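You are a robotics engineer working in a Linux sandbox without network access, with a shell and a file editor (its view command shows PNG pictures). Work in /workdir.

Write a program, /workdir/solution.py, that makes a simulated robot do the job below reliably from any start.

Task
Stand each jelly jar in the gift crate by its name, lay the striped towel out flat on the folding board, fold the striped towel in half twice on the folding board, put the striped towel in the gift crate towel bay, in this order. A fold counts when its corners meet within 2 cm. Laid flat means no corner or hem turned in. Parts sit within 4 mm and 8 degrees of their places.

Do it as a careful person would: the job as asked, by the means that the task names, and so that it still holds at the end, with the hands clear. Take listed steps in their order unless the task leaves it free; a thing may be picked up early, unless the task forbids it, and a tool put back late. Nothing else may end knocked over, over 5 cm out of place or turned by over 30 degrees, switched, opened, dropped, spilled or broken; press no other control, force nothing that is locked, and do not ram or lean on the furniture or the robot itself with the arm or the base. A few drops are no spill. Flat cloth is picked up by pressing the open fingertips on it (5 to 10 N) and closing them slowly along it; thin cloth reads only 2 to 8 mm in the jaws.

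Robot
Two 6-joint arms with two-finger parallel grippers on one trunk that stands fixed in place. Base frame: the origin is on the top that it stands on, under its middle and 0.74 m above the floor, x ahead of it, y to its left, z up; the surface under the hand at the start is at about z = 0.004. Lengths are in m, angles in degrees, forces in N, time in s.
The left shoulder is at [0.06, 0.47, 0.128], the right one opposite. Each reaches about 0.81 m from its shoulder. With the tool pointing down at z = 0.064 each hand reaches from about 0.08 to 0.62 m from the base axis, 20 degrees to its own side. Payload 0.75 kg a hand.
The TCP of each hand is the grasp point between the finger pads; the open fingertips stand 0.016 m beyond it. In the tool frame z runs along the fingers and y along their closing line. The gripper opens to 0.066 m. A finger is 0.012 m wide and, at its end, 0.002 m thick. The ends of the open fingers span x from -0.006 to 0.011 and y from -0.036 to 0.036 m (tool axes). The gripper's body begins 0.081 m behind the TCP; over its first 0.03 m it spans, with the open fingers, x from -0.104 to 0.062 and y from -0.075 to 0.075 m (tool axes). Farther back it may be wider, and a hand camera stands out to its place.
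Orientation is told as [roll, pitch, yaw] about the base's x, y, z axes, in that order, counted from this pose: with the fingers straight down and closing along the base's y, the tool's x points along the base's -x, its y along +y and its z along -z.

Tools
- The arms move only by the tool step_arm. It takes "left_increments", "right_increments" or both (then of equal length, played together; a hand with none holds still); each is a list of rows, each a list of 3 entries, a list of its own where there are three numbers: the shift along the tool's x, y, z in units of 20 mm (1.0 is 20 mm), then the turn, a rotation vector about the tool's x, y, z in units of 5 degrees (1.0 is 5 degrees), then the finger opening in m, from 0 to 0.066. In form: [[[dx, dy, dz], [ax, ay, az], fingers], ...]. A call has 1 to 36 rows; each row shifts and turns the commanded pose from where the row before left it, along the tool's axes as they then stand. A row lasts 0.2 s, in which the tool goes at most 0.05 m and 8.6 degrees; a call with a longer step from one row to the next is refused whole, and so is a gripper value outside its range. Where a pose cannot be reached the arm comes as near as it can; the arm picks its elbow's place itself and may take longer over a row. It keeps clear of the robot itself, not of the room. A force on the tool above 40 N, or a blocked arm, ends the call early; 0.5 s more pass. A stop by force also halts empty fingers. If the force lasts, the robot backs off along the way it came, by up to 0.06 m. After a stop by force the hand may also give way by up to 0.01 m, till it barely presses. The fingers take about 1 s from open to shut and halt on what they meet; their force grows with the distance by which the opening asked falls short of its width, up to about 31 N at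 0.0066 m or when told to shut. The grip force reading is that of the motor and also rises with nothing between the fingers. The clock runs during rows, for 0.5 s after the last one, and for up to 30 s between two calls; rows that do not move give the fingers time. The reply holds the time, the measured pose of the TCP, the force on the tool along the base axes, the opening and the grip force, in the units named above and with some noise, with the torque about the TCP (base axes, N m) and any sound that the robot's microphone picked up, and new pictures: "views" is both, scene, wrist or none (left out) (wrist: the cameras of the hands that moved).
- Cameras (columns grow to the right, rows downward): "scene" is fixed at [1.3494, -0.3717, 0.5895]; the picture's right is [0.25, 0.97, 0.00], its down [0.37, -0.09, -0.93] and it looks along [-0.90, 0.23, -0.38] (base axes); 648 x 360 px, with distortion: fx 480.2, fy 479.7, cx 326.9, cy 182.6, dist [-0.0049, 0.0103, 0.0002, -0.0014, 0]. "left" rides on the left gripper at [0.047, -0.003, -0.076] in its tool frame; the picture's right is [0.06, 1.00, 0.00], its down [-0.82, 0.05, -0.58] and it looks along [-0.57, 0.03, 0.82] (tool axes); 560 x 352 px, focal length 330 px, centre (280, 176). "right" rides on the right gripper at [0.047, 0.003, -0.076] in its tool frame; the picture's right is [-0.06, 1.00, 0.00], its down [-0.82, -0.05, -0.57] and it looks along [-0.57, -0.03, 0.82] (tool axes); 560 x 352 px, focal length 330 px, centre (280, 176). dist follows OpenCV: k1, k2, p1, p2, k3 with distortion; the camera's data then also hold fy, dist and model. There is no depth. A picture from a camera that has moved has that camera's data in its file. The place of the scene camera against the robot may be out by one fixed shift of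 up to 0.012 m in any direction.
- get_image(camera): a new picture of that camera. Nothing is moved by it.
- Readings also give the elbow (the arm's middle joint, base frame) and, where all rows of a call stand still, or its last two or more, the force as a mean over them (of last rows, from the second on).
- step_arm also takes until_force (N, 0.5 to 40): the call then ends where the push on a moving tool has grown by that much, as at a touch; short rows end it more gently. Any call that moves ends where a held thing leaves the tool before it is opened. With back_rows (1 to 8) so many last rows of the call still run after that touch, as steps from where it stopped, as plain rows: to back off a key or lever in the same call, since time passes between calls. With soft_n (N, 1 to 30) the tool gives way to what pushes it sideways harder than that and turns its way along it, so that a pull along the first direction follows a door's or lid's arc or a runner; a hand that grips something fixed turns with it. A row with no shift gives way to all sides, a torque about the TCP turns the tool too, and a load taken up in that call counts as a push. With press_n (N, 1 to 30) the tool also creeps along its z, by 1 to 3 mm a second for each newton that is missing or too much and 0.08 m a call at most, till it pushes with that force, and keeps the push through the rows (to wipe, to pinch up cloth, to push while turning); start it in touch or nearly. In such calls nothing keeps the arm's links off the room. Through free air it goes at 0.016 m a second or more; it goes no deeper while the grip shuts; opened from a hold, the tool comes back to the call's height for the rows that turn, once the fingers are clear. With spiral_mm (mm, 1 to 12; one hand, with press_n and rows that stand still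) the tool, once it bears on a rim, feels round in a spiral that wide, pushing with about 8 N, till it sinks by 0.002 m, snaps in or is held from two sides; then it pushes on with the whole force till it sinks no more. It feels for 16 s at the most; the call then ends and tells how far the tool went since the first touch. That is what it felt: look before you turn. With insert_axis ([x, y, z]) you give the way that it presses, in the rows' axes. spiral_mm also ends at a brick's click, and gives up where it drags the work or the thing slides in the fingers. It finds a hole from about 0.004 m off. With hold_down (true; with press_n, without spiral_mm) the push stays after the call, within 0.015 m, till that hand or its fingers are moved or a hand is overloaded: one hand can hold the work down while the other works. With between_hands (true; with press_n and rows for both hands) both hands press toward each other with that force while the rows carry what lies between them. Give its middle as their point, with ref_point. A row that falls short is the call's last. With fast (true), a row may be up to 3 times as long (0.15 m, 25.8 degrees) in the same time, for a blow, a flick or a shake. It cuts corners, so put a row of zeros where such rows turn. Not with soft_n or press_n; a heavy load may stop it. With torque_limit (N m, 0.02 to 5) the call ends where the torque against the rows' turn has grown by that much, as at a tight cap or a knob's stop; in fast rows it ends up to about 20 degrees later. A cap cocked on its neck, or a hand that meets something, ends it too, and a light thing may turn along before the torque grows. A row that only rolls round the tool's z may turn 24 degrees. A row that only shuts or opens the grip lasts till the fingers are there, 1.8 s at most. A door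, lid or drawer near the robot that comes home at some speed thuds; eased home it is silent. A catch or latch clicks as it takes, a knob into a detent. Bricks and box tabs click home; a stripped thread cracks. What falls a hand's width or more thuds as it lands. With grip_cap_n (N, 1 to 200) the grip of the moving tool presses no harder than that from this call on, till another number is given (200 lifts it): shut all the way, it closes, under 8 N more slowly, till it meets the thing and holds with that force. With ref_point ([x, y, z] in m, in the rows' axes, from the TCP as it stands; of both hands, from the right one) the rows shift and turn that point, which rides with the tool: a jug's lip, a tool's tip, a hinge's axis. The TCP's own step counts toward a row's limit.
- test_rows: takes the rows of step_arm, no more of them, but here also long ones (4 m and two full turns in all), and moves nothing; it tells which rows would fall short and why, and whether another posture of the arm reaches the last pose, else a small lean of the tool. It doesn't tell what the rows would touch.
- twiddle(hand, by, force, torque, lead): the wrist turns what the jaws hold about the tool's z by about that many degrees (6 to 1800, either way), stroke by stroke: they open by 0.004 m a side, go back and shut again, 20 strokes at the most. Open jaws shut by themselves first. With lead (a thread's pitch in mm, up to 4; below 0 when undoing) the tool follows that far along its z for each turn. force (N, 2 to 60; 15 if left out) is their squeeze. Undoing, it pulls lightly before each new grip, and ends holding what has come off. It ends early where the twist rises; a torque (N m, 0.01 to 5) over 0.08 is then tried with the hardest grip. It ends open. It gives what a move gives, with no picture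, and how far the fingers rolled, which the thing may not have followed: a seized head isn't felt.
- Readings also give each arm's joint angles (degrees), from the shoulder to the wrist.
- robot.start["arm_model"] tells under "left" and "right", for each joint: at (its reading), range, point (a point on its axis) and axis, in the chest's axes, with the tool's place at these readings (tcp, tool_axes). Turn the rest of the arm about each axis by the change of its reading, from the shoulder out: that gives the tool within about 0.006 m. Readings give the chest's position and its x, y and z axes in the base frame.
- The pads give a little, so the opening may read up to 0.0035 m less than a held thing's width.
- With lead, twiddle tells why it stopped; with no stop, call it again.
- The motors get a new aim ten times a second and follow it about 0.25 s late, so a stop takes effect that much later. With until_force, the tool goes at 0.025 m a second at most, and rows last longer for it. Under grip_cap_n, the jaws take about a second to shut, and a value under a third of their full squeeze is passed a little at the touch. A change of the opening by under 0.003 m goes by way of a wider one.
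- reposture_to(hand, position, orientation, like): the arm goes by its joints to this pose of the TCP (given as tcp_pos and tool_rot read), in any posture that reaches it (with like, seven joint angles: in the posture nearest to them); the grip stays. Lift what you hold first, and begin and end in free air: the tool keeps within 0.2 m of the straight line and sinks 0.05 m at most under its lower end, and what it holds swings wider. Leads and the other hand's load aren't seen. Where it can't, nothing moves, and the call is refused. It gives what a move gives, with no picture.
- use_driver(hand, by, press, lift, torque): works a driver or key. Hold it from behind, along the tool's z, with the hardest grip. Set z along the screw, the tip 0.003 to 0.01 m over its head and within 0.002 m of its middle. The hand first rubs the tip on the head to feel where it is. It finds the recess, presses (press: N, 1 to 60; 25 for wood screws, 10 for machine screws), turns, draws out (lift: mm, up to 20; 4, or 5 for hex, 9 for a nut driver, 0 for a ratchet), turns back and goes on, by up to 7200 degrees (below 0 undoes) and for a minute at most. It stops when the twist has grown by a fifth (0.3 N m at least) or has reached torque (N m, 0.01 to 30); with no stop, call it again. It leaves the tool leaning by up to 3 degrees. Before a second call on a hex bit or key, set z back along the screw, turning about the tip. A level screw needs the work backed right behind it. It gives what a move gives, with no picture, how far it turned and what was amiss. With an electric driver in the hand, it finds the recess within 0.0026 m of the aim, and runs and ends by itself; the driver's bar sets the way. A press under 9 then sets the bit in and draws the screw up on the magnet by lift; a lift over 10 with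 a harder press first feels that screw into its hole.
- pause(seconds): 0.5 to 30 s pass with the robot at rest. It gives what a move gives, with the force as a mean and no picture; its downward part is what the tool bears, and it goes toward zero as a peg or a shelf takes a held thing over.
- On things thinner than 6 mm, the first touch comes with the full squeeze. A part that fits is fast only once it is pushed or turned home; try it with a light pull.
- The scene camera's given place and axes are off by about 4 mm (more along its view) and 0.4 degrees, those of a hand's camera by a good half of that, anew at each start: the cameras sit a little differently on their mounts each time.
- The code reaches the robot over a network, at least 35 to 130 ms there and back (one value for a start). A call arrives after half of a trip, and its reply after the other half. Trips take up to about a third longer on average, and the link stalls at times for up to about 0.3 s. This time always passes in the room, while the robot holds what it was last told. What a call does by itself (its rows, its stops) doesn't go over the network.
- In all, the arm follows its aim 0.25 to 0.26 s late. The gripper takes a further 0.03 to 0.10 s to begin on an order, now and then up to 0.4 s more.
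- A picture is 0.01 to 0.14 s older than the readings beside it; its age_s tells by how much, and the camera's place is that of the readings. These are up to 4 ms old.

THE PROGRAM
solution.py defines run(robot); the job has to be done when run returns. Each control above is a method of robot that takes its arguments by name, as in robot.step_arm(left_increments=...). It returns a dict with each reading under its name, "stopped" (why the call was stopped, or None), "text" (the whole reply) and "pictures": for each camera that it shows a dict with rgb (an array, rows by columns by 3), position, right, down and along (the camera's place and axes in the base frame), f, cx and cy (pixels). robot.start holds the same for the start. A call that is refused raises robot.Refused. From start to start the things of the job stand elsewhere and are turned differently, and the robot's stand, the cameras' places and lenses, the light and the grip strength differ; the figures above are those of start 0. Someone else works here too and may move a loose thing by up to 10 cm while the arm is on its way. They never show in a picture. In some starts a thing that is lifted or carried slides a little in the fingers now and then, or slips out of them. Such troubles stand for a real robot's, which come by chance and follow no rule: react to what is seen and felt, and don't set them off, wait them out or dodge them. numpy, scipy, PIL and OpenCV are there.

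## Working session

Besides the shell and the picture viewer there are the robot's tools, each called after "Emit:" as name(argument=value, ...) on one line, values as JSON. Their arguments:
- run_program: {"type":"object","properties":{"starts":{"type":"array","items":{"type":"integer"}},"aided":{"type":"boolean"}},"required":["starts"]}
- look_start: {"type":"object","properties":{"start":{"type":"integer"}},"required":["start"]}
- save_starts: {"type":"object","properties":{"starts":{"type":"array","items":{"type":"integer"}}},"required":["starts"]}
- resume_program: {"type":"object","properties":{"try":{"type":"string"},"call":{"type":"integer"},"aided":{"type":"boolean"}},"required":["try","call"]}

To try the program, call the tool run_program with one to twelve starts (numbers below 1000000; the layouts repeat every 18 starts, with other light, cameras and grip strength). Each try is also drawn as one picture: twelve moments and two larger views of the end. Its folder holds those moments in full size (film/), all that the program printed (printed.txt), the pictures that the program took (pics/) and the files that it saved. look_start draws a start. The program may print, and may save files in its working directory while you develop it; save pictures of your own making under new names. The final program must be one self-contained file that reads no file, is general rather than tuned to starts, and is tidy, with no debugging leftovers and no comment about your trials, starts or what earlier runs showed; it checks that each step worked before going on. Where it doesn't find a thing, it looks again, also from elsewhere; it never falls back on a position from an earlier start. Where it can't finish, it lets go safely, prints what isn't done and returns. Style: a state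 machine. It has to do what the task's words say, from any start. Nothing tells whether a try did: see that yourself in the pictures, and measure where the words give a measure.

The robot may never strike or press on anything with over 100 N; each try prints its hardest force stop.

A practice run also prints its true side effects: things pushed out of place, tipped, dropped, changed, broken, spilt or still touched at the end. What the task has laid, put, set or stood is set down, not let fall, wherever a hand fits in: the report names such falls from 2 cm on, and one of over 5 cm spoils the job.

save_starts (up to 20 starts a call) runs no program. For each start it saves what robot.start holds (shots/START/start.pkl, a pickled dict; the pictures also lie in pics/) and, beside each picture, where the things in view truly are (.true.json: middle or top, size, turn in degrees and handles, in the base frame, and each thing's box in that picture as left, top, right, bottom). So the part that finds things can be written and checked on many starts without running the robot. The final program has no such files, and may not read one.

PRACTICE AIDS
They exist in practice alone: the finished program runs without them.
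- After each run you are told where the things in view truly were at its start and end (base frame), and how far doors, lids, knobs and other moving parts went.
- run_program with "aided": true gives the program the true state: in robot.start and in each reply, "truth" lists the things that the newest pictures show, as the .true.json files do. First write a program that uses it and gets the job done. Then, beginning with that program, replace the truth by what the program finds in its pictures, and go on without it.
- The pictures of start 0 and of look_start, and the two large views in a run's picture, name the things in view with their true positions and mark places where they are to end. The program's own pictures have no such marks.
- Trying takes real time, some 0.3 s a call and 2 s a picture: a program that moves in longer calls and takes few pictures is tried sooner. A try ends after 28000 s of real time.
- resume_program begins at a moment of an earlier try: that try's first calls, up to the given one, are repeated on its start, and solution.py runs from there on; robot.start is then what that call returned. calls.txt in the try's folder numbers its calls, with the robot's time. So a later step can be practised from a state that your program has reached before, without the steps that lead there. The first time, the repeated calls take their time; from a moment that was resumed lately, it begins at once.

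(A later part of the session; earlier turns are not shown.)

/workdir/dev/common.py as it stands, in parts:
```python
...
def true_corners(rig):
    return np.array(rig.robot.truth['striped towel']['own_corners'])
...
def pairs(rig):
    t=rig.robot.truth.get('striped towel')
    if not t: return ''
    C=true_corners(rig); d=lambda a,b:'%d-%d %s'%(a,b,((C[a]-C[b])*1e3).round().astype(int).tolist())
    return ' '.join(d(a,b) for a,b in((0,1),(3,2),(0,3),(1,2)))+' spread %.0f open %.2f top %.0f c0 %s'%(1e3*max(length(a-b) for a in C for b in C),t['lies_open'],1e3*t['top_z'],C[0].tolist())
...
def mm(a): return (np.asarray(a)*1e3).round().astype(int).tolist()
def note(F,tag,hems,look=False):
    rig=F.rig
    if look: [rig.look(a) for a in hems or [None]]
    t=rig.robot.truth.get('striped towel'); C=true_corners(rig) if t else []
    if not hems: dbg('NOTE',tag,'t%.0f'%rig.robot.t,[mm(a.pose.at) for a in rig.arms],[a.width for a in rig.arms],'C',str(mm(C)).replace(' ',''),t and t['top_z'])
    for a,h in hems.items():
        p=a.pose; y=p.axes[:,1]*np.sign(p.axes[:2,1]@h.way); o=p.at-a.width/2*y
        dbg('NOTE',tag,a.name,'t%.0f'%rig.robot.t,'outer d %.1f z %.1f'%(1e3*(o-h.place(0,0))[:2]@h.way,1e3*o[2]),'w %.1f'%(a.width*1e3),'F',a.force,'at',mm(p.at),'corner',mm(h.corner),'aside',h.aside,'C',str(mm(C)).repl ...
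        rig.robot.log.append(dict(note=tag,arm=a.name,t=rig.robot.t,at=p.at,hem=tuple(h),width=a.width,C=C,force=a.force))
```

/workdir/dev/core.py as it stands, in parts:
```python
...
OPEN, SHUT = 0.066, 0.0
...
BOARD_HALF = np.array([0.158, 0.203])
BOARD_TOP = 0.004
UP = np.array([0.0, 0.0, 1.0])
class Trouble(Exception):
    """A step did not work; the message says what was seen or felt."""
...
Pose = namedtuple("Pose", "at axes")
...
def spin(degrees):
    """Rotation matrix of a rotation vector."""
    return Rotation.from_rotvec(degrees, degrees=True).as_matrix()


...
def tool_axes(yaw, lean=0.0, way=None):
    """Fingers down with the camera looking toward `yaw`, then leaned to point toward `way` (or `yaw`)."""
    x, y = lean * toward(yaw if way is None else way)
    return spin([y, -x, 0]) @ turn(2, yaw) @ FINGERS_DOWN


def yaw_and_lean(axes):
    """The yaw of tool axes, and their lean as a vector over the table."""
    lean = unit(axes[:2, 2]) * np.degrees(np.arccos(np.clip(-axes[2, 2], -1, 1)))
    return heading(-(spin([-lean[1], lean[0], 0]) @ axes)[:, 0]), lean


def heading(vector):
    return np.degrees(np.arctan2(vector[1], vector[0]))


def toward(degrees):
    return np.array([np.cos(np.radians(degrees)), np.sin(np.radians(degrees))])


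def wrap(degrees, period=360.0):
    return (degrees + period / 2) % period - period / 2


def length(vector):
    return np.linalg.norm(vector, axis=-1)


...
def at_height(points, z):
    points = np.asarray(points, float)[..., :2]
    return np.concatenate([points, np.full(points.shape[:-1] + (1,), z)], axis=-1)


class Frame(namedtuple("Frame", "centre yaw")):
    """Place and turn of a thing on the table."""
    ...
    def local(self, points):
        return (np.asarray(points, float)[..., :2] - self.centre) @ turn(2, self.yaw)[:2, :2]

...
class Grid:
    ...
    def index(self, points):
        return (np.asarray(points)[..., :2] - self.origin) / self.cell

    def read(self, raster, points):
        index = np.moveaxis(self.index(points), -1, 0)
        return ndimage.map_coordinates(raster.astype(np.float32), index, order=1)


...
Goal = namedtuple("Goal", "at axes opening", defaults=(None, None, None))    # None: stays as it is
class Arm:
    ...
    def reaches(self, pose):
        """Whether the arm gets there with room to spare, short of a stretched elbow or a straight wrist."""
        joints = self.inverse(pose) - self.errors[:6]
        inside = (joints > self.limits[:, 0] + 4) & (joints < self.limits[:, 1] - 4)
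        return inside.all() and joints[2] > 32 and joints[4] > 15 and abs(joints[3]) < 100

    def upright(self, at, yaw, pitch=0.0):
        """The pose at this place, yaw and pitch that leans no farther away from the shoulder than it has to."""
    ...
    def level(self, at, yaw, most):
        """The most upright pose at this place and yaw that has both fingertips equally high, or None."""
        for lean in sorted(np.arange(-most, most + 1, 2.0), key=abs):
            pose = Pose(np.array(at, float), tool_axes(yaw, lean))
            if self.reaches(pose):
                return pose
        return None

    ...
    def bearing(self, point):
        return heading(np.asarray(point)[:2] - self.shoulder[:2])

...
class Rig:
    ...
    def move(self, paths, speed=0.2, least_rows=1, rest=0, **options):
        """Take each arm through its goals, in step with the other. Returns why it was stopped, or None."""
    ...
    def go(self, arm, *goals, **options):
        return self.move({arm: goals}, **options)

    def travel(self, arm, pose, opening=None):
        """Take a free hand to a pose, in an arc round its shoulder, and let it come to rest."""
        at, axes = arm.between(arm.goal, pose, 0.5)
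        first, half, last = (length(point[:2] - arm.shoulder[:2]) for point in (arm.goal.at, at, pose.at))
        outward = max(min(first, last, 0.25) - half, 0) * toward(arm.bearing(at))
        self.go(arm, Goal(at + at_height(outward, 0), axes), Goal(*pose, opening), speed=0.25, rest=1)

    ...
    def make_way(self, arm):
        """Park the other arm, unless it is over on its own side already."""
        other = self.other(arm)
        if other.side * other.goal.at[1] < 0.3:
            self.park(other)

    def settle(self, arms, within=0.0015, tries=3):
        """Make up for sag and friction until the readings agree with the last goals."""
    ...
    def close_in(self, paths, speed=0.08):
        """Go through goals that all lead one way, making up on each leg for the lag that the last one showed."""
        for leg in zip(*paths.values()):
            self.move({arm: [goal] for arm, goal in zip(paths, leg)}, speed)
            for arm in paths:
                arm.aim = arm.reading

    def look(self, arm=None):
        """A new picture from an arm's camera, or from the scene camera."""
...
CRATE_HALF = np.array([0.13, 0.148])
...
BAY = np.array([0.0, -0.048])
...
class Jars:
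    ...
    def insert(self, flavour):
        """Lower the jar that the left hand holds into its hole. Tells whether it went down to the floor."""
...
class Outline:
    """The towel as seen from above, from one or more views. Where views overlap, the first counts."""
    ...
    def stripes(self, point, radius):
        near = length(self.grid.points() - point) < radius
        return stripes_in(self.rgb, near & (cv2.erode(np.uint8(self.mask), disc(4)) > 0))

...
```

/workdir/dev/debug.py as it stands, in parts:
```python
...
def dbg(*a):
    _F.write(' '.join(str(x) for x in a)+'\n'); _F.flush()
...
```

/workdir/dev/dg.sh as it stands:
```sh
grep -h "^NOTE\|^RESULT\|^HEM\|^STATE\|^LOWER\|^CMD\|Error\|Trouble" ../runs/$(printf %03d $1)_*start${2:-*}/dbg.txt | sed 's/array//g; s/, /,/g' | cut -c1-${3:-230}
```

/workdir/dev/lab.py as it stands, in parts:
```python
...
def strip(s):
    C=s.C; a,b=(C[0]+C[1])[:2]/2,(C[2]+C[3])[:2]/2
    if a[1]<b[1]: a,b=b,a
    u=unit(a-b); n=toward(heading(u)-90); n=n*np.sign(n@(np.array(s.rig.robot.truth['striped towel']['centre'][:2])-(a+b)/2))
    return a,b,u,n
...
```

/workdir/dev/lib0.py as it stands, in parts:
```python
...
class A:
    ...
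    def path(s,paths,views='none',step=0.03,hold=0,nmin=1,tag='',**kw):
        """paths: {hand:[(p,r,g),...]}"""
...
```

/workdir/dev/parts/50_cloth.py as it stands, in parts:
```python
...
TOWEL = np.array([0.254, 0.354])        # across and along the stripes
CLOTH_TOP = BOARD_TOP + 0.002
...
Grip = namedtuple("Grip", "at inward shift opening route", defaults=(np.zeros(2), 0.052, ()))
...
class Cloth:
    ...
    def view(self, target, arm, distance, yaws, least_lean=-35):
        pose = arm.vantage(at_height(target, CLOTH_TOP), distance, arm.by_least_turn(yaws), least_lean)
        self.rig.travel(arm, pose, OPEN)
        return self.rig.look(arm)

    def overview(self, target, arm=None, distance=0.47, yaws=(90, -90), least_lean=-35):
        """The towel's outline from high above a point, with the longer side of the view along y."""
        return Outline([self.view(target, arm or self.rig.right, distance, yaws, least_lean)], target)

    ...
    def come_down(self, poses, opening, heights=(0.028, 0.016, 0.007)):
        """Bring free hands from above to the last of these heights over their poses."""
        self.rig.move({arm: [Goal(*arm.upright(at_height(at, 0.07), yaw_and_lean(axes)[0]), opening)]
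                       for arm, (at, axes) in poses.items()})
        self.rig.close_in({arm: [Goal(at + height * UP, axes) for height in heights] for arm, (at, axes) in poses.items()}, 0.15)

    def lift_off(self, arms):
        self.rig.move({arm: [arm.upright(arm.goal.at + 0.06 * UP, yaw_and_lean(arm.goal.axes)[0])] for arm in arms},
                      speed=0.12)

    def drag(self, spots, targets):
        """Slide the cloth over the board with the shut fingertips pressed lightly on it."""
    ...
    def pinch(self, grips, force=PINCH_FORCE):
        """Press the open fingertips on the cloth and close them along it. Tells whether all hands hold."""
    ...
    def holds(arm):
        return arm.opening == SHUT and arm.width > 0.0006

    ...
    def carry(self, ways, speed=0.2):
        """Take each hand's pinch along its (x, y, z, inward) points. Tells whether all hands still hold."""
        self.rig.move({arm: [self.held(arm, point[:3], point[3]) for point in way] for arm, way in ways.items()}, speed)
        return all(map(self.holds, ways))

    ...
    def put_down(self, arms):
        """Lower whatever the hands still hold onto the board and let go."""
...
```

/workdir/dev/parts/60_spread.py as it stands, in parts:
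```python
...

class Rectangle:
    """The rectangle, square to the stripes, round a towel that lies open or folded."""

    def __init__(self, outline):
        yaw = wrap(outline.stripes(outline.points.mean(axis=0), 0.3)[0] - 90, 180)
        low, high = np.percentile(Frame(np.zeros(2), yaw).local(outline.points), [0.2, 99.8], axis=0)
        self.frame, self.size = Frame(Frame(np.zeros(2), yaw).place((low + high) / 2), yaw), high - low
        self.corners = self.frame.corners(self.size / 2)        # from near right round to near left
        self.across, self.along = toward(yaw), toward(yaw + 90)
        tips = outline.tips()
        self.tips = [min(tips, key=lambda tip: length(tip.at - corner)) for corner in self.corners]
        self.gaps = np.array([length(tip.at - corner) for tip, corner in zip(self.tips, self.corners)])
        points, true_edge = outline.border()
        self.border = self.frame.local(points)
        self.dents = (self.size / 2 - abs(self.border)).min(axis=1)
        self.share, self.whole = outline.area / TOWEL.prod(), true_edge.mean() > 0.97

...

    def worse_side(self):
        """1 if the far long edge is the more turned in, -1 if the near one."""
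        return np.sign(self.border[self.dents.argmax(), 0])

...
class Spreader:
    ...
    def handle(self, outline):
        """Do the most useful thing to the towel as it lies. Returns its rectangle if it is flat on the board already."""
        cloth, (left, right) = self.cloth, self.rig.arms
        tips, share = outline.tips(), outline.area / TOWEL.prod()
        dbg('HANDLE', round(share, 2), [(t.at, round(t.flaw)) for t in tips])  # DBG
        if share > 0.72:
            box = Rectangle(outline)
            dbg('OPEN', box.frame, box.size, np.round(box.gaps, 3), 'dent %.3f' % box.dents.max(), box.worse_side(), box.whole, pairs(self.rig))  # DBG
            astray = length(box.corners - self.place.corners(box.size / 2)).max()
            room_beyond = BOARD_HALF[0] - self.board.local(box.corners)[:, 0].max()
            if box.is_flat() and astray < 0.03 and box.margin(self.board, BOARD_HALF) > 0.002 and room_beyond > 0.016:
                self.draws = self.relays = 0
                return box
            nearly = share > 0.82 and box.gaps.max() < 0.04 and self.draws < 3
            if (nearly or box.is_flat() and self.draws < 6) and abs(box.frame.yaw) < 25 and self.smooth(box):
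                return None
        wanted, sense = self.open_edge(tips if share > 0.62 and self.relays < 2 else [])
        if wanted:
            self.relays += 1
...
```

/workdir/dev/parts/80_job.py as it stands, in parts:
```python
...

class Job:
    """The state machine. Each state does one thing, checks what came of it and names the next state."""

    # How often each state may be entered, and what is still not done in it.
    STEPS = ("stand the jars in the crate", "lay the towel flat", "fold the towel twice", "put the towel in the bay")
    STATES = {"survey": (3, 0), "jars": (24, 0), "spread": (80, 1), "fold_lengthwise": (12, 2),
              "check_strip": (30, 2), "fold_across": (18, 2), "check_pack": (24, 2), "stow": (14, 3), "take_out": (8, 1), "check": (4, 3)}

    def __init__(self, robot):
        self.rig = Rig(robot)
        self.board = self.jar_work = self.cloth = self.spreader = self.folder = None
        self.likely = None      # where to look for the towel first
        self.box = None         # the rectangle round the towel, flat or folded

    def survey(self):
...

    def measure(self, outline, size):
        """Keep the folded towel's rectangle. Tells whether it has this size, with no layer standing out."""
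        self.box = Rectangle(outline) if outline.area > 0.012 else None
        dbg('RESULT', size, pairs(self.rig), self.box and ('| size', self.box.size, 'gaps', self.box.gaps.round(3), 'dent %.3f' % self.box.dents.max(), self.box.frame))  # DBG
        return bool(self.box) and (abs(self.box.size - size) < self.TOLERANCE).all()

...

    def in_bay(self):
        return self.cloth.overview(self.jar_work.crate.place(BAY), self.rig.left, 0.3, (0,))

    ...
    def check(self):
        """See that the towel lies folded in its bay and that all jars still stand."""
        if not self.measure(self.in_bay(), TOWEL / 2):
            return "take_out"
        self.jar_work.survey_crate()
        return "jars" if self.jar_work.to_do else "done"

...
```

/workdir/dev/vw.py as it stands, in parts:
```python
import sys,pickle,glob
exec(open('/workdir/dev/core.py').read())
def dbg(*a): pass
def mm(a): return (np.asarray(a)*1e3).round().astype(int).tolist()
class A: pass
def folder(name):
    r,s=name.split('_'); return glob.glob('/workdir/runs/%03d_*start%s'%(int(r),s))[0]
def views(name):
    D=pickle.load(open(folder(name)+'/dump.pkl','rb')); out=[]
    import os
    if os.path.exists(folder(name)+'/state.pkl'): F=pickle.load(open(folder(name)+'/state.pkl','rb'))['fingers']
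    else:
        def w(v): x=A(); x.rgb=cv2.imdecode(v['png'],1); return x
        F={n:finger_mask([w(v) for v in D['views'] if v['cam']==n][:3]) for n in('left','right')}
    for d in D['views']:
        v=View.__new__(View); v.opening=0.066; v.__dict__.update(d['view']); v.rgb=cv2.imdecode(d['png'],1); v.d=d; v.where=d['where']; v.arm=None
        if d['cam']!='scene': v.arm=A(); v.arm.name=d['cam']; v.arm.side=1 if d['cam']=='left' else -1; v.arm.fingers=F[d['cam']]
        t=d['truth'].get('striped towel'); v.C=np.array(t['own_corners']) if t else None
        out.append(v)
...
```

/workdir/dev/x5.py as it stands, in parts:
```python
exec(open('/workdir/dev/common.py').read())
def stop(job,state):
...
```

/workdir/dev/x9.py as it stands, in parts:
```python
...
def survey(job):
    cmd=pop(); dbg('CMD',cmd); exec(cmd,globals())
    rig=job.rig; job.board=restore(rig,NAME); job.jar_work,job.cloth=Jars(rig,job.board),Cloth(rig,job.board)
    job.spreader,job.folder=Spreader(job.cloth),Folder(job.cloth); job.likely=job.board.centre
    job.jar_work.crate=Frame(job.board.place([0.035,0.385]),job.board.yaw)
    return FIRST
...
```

View /workdir/tmp/m.png

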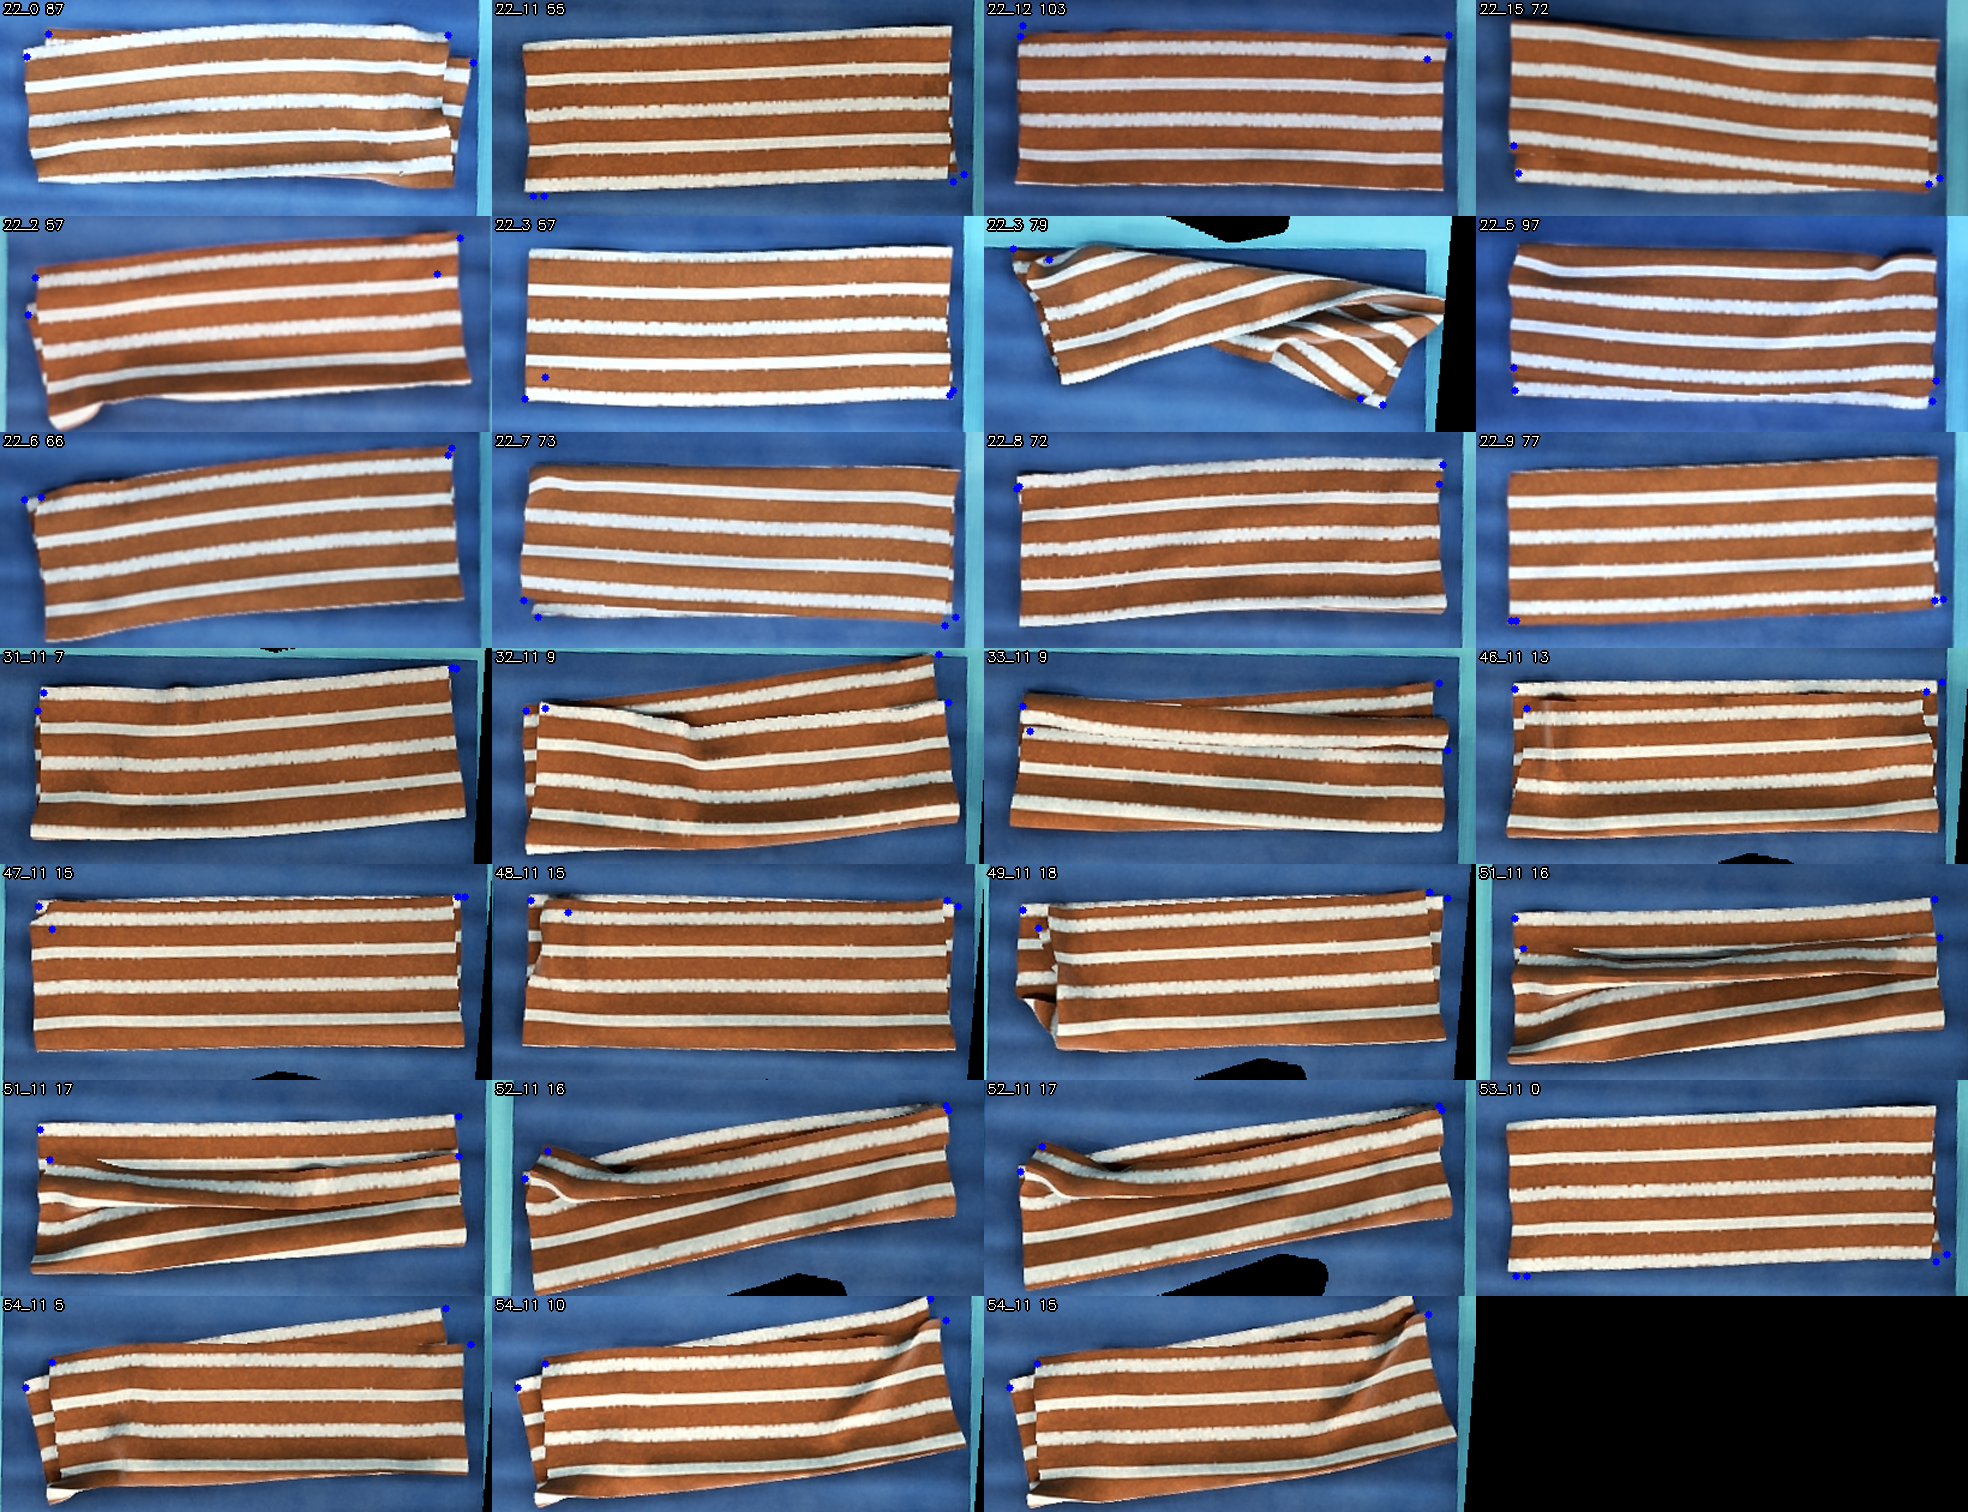

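```bash
cd /workdir/dev; cp -r parts parts_old6; cat parts/33_crate.py | head -40; grep -n "class Frame" -A 22 parts/10_geometry.py; grep -n "def is_wood" -B1 -A8 parts/*.py
```

```text
# ---------------------------------------------------------------- seeing the jars and the crate

JAR_HEIGHT, JAR_RADIUS, LID_RADIUS = 0.064, 0.022, 0.0197       # the lid's coloured disc
CRATE_HALF = np.array([0.13, 0.148])
CRATE_FLOOR, HOLE_PLATE, HOLE_RADIUS = 0.006, 0.037, 0.0235
HOLES = np.array([[x, 0.1145] for x in (-0.093, -0.031, 0.031, 0.093)])        # in the crate's frame
LABELS = HOLES - [0, 0.0415]
BAY = np.array([0.0, -0.048])
# Each flavour's hue, the spread of that, and the saturation that tells its lid from wood and table.
HUES = {"cherry": (355, 17, 0.5), "peach": (36, 10, 0.54), "grape": (290, 45, 0.35), "mint": (110, 35, 0.4)}

Circle = namedtuple("Circle", "at radius support")


def around(raster, radius):
    """The mean of a raster over a disc round each cell."""
    kernel = disc(round(radius)).astype(np.float32)
    return cv2.filter2D(np.float32(raster), -1, kernel / kernel.sum())


def shifted(raster, cells):
    """The raster as read so many (rows, columns) farther on."""
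    return cv2.warpAffine(np.float32(raster), np.array([[1, 0, -cells[1]], [0, 1, -cells[0]]], float), raster.shape[1::-1])


def on_ring(raster, radius):
    """Twelve readings of a raster on a ring round each cell."""
    return np.array([shifted(raster, radius * toward(angle)) for angle in range(0, 360, 30)])


def tint(rgb, flavour):
    """How strongly each cell has this flavour's colour, from 0 to 1."""
    hue, saturation, brightness = hsv(rgb)
    middle, spread, _ = HUES[flavour]
    return saturation * (abs(wrap(hue - middle)) < spread) * (brightness > 0.15)


def lid_score(above, flavour, cell):
    """Near 1 at the middle of a disc that is evenly of this flavour's colour and has white lettering on it."""
    plain = cv2.morphologyEx(above, cv2.MORPH_OPEN, disc(round(0.004 / cell)))
63:class Frame(namedtuple("Frame", "centre yaw")):
64-    """Place and turn of a thing on the table."""
65-
66-    def place(self, local):
67-        return self.centre + np.asarray(local, float) @ turn(2, self.yaw)[:2, :2].T
68-
69-    def local(self, points):
70-        return (np.asarray(points, float)[..., :2] - self.centre) @ turn(2, self.yaw)[:2, :2]
71-
72-    def corners(self, half):
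73-        return self.place(np.array([[-1, -1], [1, -1], [1, 1], [-1, 1]]) * half)
74-
75-
76-class Grid:
77-    """A raster over the table: rows run along x, columns along y."""
78-
79-    def __init__(self, centre, half, cell):
80-        count = np.round(np.broadcast_to(half, 2) / cell).astype(int)
81-        self.origin, self.cell, self.shape = np.asarray(centre[:2]) - count * cell, cell, tuple(2 * count + 1)
82-
83-    def points(self):
84-        return self.place(np.moveaxis(np.indices(self.shape), 0, -1))
85-
parts/10_geometry.py-158-
parts/10_geometry.py:159:def is_wood(rgb):
parts/10_geometry.py-160-    hue, saturation, _ = hsv(rgb)
parts/10_geometry.py-161-    return (hue > 5) & (hue < 60) & (saturation > 0.1)
```

```bash
cd /workdir/dev; cat > /tmp/h.py <<'E'
import sys; sys.path.insert(0,'/workdir/dev')
from vw import *
for s in (0,2,3,5,6,7,8,9,11,12,15):
    V=views('22_%d'%s); v=[v for v in V if v.where.startswith('lay<finish')][0]; out=[]
    for c in v.C[np.lexsort((v.C[:,0],np.sign(v.C[:,1]-v.C[:,1].mean())))]:
        p=v.d['poses']['left' if c[1]>v.C[:,1].mean() else 'right'][0]; out.append(mm(c-p)[::2])
    print(s,out)
E
python /tmp/h.py
```

```text
0 [[-7, -87], [-1, -114], [-15, -86], [-1, -109]]
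2 [[22, -105], [39, -103], [-1, -114], [23, -112]]
3 [[-18, -110], [-1, -107], [-12, -107], [4, -110]]
5 [[-14, -111], [-5, -85], [-14, -107], [27, -90]]
6 [[-15, -89], [7, -103], [-18, -112], [-1, -112]]
7 [[12, -102], [17, -92], [3, -111], [15, -115]]
8 [[0, -108], [18, -110], [-20, -110], [-1, -111]]
9 [[-10, -113], [-2, -110], [3, -110], [3, -108]]
11 [[17, -108], [28, -104], [-10, -113], [-1, -114]]
12 [[-17, -106], [-17, -108], [-7, -111], [-5, -112]]
15 [[-6, -109], [-5, -90], [-4, -110], [12, -109]]
```

```bash
cd /workdir/dev; cat > parts/70_fold.py <<'E'
# ---------------------------------------------------------------- folding the towel and putting it away

class Folder:
    """Folds the towel along its middle line, turns one end over onto the other, and carries it to the bay."""

    SPAN = 0.135                    # from the towel's middle to each hand in the first fold
    RIDGE_OPENING, RIDGE_FORCE = 0.056, 13
    # The way of the ridge to its place, as (distance to go, height, lean). The hems only graze the board at first.
    DESCENT = ((0.205, 0.135, 0), (0.195, 0.122, 4), (0.115, 0.097, 15), (0.085, 0.074, 22),
               (0.05, 0.04, 30), (0.022, 0.017, 30), (0.0, 0.013, 30))
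    OVERHANG = 0.013                # of the strip's end beyond the board's rim
    SCOOP_LEAN = 58
    HELD = 0.02                     # of the turned-over end, beyond the fingertips

    def __init__(self, cloth):
        self.cloth, self.rig, self.board = cloth, cloth.rig, cloth.board

    def fold_lengthwise(self, box):
        """Lift the towel by its middle line and lay both halves down together. Tells whether the hands held."""
        rig, cloth, arms = self.rig, self.cloth, self.rig.arms
        crease = np.array([0.205, box.frame.centre[1]])
        ends = {arm: crease + arm.side * (self.SPAN - 0.003) * box.along for arm in arms}
        routes = {arm: [at_height(ends[arm] + to_go * box.across, z) for to_go, z, _ in self.DESCENT] for arm in arms}
        spots = {arm: box.frame.place([0, arm.side * self.SPAN]) for arm in arms}
        held = cloth.pinch({arm: Grip(spots[arm], -arm.side * box.along, opening=self.RIDGE_OPENING, route=routes[arm][2:])
                            for arm in arms}, self.RIDGE_FORCE)
        [rig.look(arm) for arm in arms]; note(self, 'PINCHED')  # DBG
        yaws = {arm: yaw_and_lean(arm.goal.axes)[0] for arm in arms}
        if held:
            leans = [spin(at_height(-lean * box.along, 0)) for *_, lean in self.DESCENT]
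            poses = {arm: [Pose(at, lean @ arm.goal.axes) for at, lean in zip(routes[arm], leans)] for arm in arms}
            poses = {arm: [pose if arm.reaches(pose) else arm.upright(pose.at, yaws[arm]) for pose in poses[arm]] for arm in arms}
            rig.move({arm: [arm.upright(at_height(spots[arm], 0.135), yaws[arm]), poses[arm][0]] for arm in arms}, speed=0.1)
            rig.settle(arms, 0.002, 2)
            note(self, 'UP', None)  # DBG
            rig.move({arm: poses[arm][1:] for arm in arms}, speed=0.09)
            rig.settle(arms, 0.003, 1)
            note(self, 'DOWN', rig.right)  # DBG
            held = all(map(cloth.holds, arms))
        if not held:
            cloth.put_down(arms)
            return False
        ends = {arm: arm.pose.at[:2] for arm in arms}
        self.open_upward(arms)
        rig.move({arm: [Goal(arm.goal.at - 0.04 * arm.goal.axes[:, 2] - at_height(0.005 * box.across, 0))] for arm in arms}, 0.08)
        self.iron({arm: (ends[arm], yaws[arm]) for arm in arms}, -box.across)
        return True

    def open_upward(self, arms):
        """Open leaning hands, with the lower finger staying about where it is."""
        upward = {arm: arm.goal.axes[:, 1] * np.sign(arm.goal.axes[2, 1]) for arm in arms}
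        self.rig.move({arm: [Goal(arm.goal.at + 0.012 * upward[arm], None, 0.028)] for arm in arms}, least_rows=4, rest=2)

    def iron(self, places, way):
        """Stroke the crease flat with shut fingers, outward from each hand's (spot, yaw)."""
        rig, arms = self.rig, list(places)
        poses = {}
        for arm, (spot, yaw) in places.items():
            at = at_height(spot + 0.015 * way, 0.04)
            poses[arm] = Pose(at_height(spot - 0.007 * way, 0.04), (arm.level(at, yaw, 30) or arm.upright(at, yaw)).axes)
        self.cloth.come_down(poses, 0.002, (0.012, 0.0))
        rig.move({arm: [Goal(at_height(spot + 0.012 * way, 0.011))] for arm, (spot, _) in places.items()}, speed=0.03)
        rig.move({arm: [Goal()] for arm in arms}, least_rows=3, press_n=3)
        self.cloth.lift_off(arms)

    def draw_to_rim(self, strip):
        """Slide the strip till its right end stands out over the board's rim. Tells whether it had to be moved."""
        right, end = self.rig.right, strip.end(-1)
        lacking = self.board.local(end.at)[1] + BOARD_HALF[1] + self.OVERHANG
        dbg('OVERHANG', mm(self.OVERHANG - lacking))  # DBG
        if abs(lacking) < 0.0035:
            return False
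        spot = end.place(0.08)
        self.cloth.drag({right: spot}, {right: spot - (lacking + 0.002 * np.sign(lacking)) * toward(self.board.yaw + 90)})
        return True

    def scoop(self, arm, end, floor, depth):
        """Slide the lower fingertip under an end that stands clear of the floor, and shut the hand on all its layers.

        Unlike a pinch from above, this leaves the cloth flat in the jaws. Tells whether the hand holds.
        """
        rig, axes = self.rig, end.axes(self.SCOOP_LEAN)
        closing = axes[:, 1] * np.sign(axes[2, 1])
        goal = lambda inward, z: Goal(at_height(end.place(inward), z) + OPEN / 2 * closing, axes, OPEN)
        fingertip = lambda: arm.pose.at - arm.width / 2 * closing
        press = lambda force, way: dict(press_n=force, insert_axis=(way @ axes).tolist())
        rig.travel(arm, Pose(*goal(-0.013, floor + 0.06)[:2]), OPEN)
        points = Outline([rig.look(arm)], end.at, 0.08, floor + 0.008).points - end.at
        inward = (points @ end.way)[abs(points @ end.side) < 0.015]
        dbg('SCOOP SEES', len(inward) and mm(inward.min()))  # DBG
        if not len(inward) or abs(inward.min()) > 0.02:
            return False
        rig.close_in({arm: [goal(-0.013, floor + z) for z in (0.025, 0.012, 0.005)]}, 0.15)
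        rig.go(arm, Goal(), least_rows=4, **press(2, -UP))
        tip(arm, end, 'touch')  # DBG
        rig.go(arm, goal(depth - 0.003, fingertip()[2]), speed=0.03, **press(2, -UP))
        tip(arm, end, 'slid')  # DBG
        if floor < BOARD_TOP:       # feel for the rim
            rig.go(arm, Goal(), least_rows=4, **press(3, at_height(end.way, 0)))
            tip(arm, end, 'rim')  # DBG
        rig.look(arm)  # DBG
        rig.close_in({arm: [Goal(arm.goal.at + at_height(on * end.way, up), axes) for on, up in ((0, 0.006), (0.005, 0.014))]}, 0.04)
        rig.go(arm, Goal(arm.goal.at - (OPEN / 2 - 0.01) * closing, None, SHUT), least_rows=7, rest=2)
        tip(arm, end, 'shut'); note(self, 'SCOOPED', arm)  # DBG
        return self.cloth.holds(arm)

    def back_out(self, arm, end):
        """Let go of an end and draw the lower finger out from under it."""
        self.open_upward([arm])
        self.rig.go(arm, Goal(arm.goal.at + at_height(-0.035 * end.way, 0.012)), speed=0.06)
        self.cloth.lift_off([arm])

    def fold_across(self, strip):
        """Turn the strip's right end over onto its left one. Tells whether the hand held all the way."""
        rig, right = self.rig, self.rig.right
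        first, last = strip.end(-1), strip.end(1)
        first, last = first._replace(yaw=heading(first.way) - 90), last._replace(yaw=heading(last.way) + 90)
        if not self.scoop(right, first, 0.0, self.OVERHANG):
            self.back_out(right, first)
            return False
        start, finish = at_height(right.pose.at, 0.016), at_height(last.place(self.HELD), 0.019)
        lean = next(lean for lean in range(30, -60, -2) if right.reaches(Pose(finish, last.axes(lean))))

        def arc(angle):
            cosine, sine = toward(angle)
            at = start + (1 - cosine) / 2 * (finish - start) + 0.4 * sine * length(finish - start) * UP
            yaw = first.yaw + angle / 180 * (last.yaw - first.yaw)
            for away in np.interp(angle, [20, 90, 150], [55, 0, -lean]) + np.arange(0, 60, 2):
                pose = Pose(at, tool_axes(yaw, away, yaw + 90))
                if right.reaches(pose):
                    break
            return pose

        rig.go(right, *map(arc, (30, 60, 90)), speed=0.1)
        note(self, 'TOP', right)  # DBG
        rig.go(right, *map(arc, (120, 150)), speed=0.1)
        rig.close_in({right: [arc(170), arc(180)]})
        rig.settle([right], 0.002, 2)
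        note(self, 'TURNED', right); dbg('lean', lean, first, last)  # DBG
        held = self.cloth.holds(right)
        self.back_out(right, last)
        return held

    def turn_round(self, pack):
        """Spin the pack by half a turn under the right hand's open fingertips, so that its crease faces left."""
        rig, right = self.rig, self.rig.right
        start = pack.frame.centre
        finish = np.array([np.clip(start[0], 0.24, 0.3), min(self.board.centre[1] - 0.03, -0.1)])
        middle = (start + finish) / 2
        yaw = right.bearing(middle) + 90
        poses = [right.level(at_height(start + share * (finish - start), BOARD_TOP + 0.004),
                             yaw - share * (180 + pack.frame.yaw), 30) for share in np.arange(7) / 6]
        if not all(poses):
            raise Trouble("the folded towel is out of reach")
        self.cloth.come_down({right: poses[0]}, 0.06, (0.035, 0.02, 0.008))
        self.cloth.press([right], 4)
        rig.go(right, *(Goal(at_height(at, right.goal.at[2]), axes) for at, axes in poses[1:]), speed=0.05, press_n=4)
        note(self, 'SPUN', right)  # DBG
        self.cloth.lift_off([right])
        return finish

    def lift(self, pack):
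        """Lift the pack by its crease with the left hand. Tells whether it hangs there."""
        left, end = self.rig.left, pack.end(1)
        end = end._replace(yaw=heading(end.way) + 90)
        if not self.scoop(left, end, BOARD_TOP, 0.012):
            self.back_out(left, end)
            return False
        self.rig.go(left, *(Pose(at_height(end.place(inward), z), end.axes(lean))
                            for inward, z, lean in ((0.025, 0.07, 45), (0.06, 0.15, 30), (0.05, 0.24, 25))), speed=0.1)
        note(self, 'LIFTED', left)  # DBG
        return self.cloth.holds(left)

    def stow(self, crate):
        """Lay the hanging pack in the bay. Tells whether the hand held all the way.

        It comes in over the far wall, which brushes its hems back so that none of them lands turned under.
        """
        rig, left = self.rig, self.rig.left
        end = End(crate.place(BAY + [0.055 - CRATE_HALF[0], 0]), toward(crate.yaw), crate.yaw + 90)
        pose = lambda inward, z, lean: Pose(at_height(end.place(inward), z), end.axes(lean))
        rig.go(left, pose(0.22, 0.25, 20), pose(0.24, 0.205, 20), speed=0.12, rest=1)
        note(self, 'OVER', None)  # DBG
        rig.go(left, pose(0.1, 0.16, 25), pose(0.055, 0.11, 25), speed=0.09)
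        note(self, 'COMBED', None)  # DBG
        rig.close_in({left: [pose(0.035, 0.06, 25), pose(0.012, 0.024, 20)]})
        note(self, 'IN', left)  # DBG
        held = self.cloth.holds(left)
        self.open_upward([left])
        rig.go(left, Goal(left.goal.at + at_height(-0.02 * end.way, 0.03)), speed=0.06)
        self.cloth.lift_off([left])
        return held

    def take_out(self, outline, crate):
        """Lift the towel out of the crate and put it on the board. Tells whether the hand held."""
        cloth, left = self.cloth, self.rig.left
        spot = outline.points[length(outline.points - crate.place(BAY)).argmin()]
        held = cloth.pinch({left: Grip(spot, toward(-90))})
        x, y = self.board.place([-0.03, 0.1])
        held = held and cloth.carry({left: [(*spot, 0.3, -90), (x, y - 0.06, 0.27, -90), (x, y, 0.1, -90)]}, 0.15)
        cloth.put_down([left])
        return held
E
python - <<'E'
import re
def sub(f,a,b):
    s=open(f).read(); assert a in s,(f,a); open(f,'w').write(s.replace(a,b,1))
f='parts/60_spread.py'
sub(f,'''class Rectangle:
''','''class End(namedtuple("End", "at way yaw", defaults=(None,))):
    """The middle of an end of the folded towel, the way from there into the cloth, and the yaw of a hand at it."""

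    @property
    def side(self):
        return toward(heading(self.way) + 90)

    def place(self, inward):
        return self.at + inward * self.way

    def axes(self, lean):
        return tool_axes(self.yaw, lean, heading(self.way))


class Rectangle:
''')
sub(f,'''        self.frame, self.size =''','''        self.outline = outline
        self.frame, self.size =''')
sub(f,'''    def worse_side(self):''','''    def end(self, sense):
        """The left (1) or right (-1) end of the folded towel, square to the stripes there."""
        near = self.frame.place([0, sense * (self.size[1] / 2 - 0.04)])
        frame = Frame(near, self.frame.yaw + wrap(self.outline.stripes(near, 0.05)[0] - 90 - self.frame.yaw, 180))
        across, along = frame.local(self.outline.points).T
        middle = np.percentile(across[abs(along) < 0.025], 99.5) - TOWEL[0] / 4
        beyond = np.percentile(sense * along[abs(across - middle) < 0.015], 99.7)
        return End(frame.place([middle, sense * beyond]), -sense * toward(frame.yaw + 90))

    def worse_side(self):''')
sub(f,'''            room_beyond = BOARD_HALF[0] - self.board.local(box.corners)[:, 0].max()
''','')
sub(f," and room_beyond > 0.016:",":")
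f='parts/50_cloth.py'
sub(f,'''    def overview(self, target, arm=None, distance=0.47, yaws=(90, -90), least_lean=-35):
        """The towel's outline from high above a point, with the longer side of the view along y."""
        return Outline([self.view(target, arm or self.rig.right, distance, yaws, least_lean)], target)''','''    def overview(self, target, arm=None, distance=0.47, yaws=(90, -90), least_lean=-35, z=CLOTH_TOP):
        """The towel's outline from high above a point."""
        return Outline([self.view(target, arm or self.rig.right, distance, yaws, least_lean)], target, z=z)''')
f='parts/80_job.py'
s=open(f).read()
a=s.index('    def measure(self'); b=s.index('    def in_bay(self')
s=s[:a]+'''    def measure(self, outline, shape):
        """Keep the folded towel's rectangle. Tells whether it has this shape, with no layer standing out."""
        self.box = Rectangle(outline) if outline.area > 0.012 else None
        dbg('RESULT', shape.least, pairs(self.rig), self.box and ('| size', mm(self.box.size), 'gaps', mm(self.box.gaps), 'dent', mm(self.box.dents.max()), self.box.whole, self.box.frame))  # DBG
        return bool(self.box) and shape.fits(self.box)

    def fold_lengthwise(self):
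        self.likely = np.array([0.26, self.box.frame.centre[1]])
        return "check_strip" if self.folder.fold_lengthwise(self.box) else "spread"

    def check_strip(self):
        self.rig.make_way(self.rig.right)
        outline = self.cloth.overview(self.likely, distance=0.42, z=STRIP.height)
        return "fold_across" if self.measure(outline, STRIP) else "spread"

    def fold_across(self):
        if self.folder.draw_to_rim(self.box):
            self.likely = np.array([self.box.frame.centre[0], self.board.centre[1] - 0.035])
            return "check_strip"
        if not self.folder.fold_across(self.box):
            return "check_strip"
        self.likely = self.box.frame.place([0, TOWEL[1] / 4])
        return "turn_round"

    def sees_pack(self, arm):
        self.rig.make_way(arm)
        return self.measure(self.cloth.overview(self.likely, arm, 0.3, z=PACK.height), PACK)

    def turn_round(self):
        if not self.sees_pack(self.rig.right):
            return "spread"
        self.likely = self.folder.turn_round(self.box)
        return "stow"

    def stow(self):
        if not self.sees_pack(self.rig.right):
            return "spread"
        self.likely = self.box.frame.centre
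        self.rig.make_way(self.rig.left)
        if not self.folder.lift(self.box):
            self.cloth.put_down([self.rig.left])
            return "stow"
        return "check" if self.folder.stow(self.jar_work.crate) else "take_out"

'''+s[b:]
s=s.replace('''class Job:''','''class Shape(namedtuple("Shape", "least most dent height")):
    """The bounds on the outline of a well folded towel, and about the height at which that outline lies."""

    def fits(self, box):
        return box.whole and (self.least < box.size).all() and (box.size < self.most).all() and box.dents.max() < self.dent


STRIP = Shape((0.116, 0.344), (0.142, 0.366), 0.018, 0.008)
PACK = Shape((0.116, 0.15), (0.15, 0.195), 0.022, 0.011)


class Job:''')
s=s.replace('"check_pack": (24, 2), ','"turn_round": (12, 3), ').replace("self.measure(self.in_bay(), TOWEL / 2)","self.measure(self.in_bay(), PACK)").replace("self.rig.left, 0.3, (0,))","self.rig.left, 0.3, (0,), z=PACK.height)")
open(f,'w').write(s)
s=open('common.py').read(); s=s[:s.index('def note(')]+'''def note(F,tag,cam=0):
    rig=F.rig
    if cam!=0 and (cam or SCENES): rig.look(cam)
    t=rig.robot.truth.get('striped towel'); C=true_corners(rig) if t else []
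    dbg('NOTE',tag,'t%.0f'%rig.robot.t,[mm(a.pose.at) for a in rig.arms],[a.width for a in rig.arms],'C',str(mm(C)).replace(' ',''),t and t['top_z'])
SCENES=True
def tip(a,end,tag):
    p=a.pose; o=p.at-a.width/2*p.axes[:,1]*np.sign(p.axes[2,1])
    dbg('NOTE tip',tag,'in %.1f side %.1f z %.1f'%(1e3*(o[:2]-end.at)@end.way,1e3*(o[:2]-end.at)@end.side,1e3*o[2]),'at',mm(o),a.force,a.width)
'''
open('common.py','w').write(s)
E
sed -i 's/\^LOWER/^OVERHANG\\|^SCOOP\\|^lean/' dg.sh
python build.py x9.py; echo "FIRST='check_strip'" > queue.txt; python - <<'E'
import re
s=open('/workdir/dev/x9.py').read()
if 'LIKELY' not in s: open('/workdir/dev/x9.py','w').write(s.replace("job.likely=job.board.centre","job.likely=job.board.centre+(FIRST!='spread')*np.array([-0.05,0]) # LIKELY"))
E
python build.py x9.py
```

```text
1927 lines
1927 lines
```

Emit:
resume_program(try="022_start11", call=229, aided=true)

```text
start 11: the program ran to its end; ended at 728 s after 279 calls; force stops 0; side effects: none; picture: runs/063_start11/film.png
truly, at the start (base frame, m): cherry jelly jar middle [0.015, 0.235, 0.032], turned 152.0 degrees; peach jelly jar middle [0.153, 0.11, 0.032], turned -51.0 degrees; grape jelly jar middle [0.081, 0.314, 0.032], turned 58.0 degrees; mint jelly jar middle [0.139, 0.228, 0.032], turned 98.0 degrees; striped towel middle [0.398, -0.468, 0.018], its own corners [[0.317, -0.56, 0.001], [0.326, -0.5, 0.001], [0.388, -0.358, 0.004], [0.419, -0.487, 0.025]], 28% lying open; folding board top [0.31, -0.145, 0.004], turned 90.0 degrees; gift crate towel bay top [0.345, 0.192, 0.006], turned 90.0 degrees; gift crate middle [0.345, 0.24, 0.021], turned 90.0 degrees
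truly, at the end (base frame, m): cherry jelly jar middle [0.254, 0.353, 0.038], turned -146.0 degrees; peach jelly jar middle [0.315, 0.355, 0.038], turned -14.0 degrees; grape jelly jar middle [0.377, 0.355, 0.038], turned 111.0 degrees; mint jelly jar middle [0.439, 0.353, 0.038], turned 130.0 degrees; striped towel middle [0.38, 0.16, 0.021], its own corners [[0.448, 0.132, 0.028], [0.432, 0.046, 0.006], [0.478, 0.212, 0.07], [0.427, 0.151, 0.011]], 33% lying open; folding board top [0.31, -0.145, 0.004], turned 90.0 degrees; gift crate towel bay top [0.345, 0.192, 0.006], turned 90.0 degrees; gift crate middle [0.345, 0.24, 0.021], turned 90.0 degrees
survey@309 check_strip@309 fold_across@311 check_strip@323 fold_across@328 check_strip@339 fold_across@343 turn_round@373 stow@397 stow@423 stow@451 stow@479 stow@507 stow@535 stow@563 stow@591 stow@620 stow@648 stow@676 check@719 take_out@722
```

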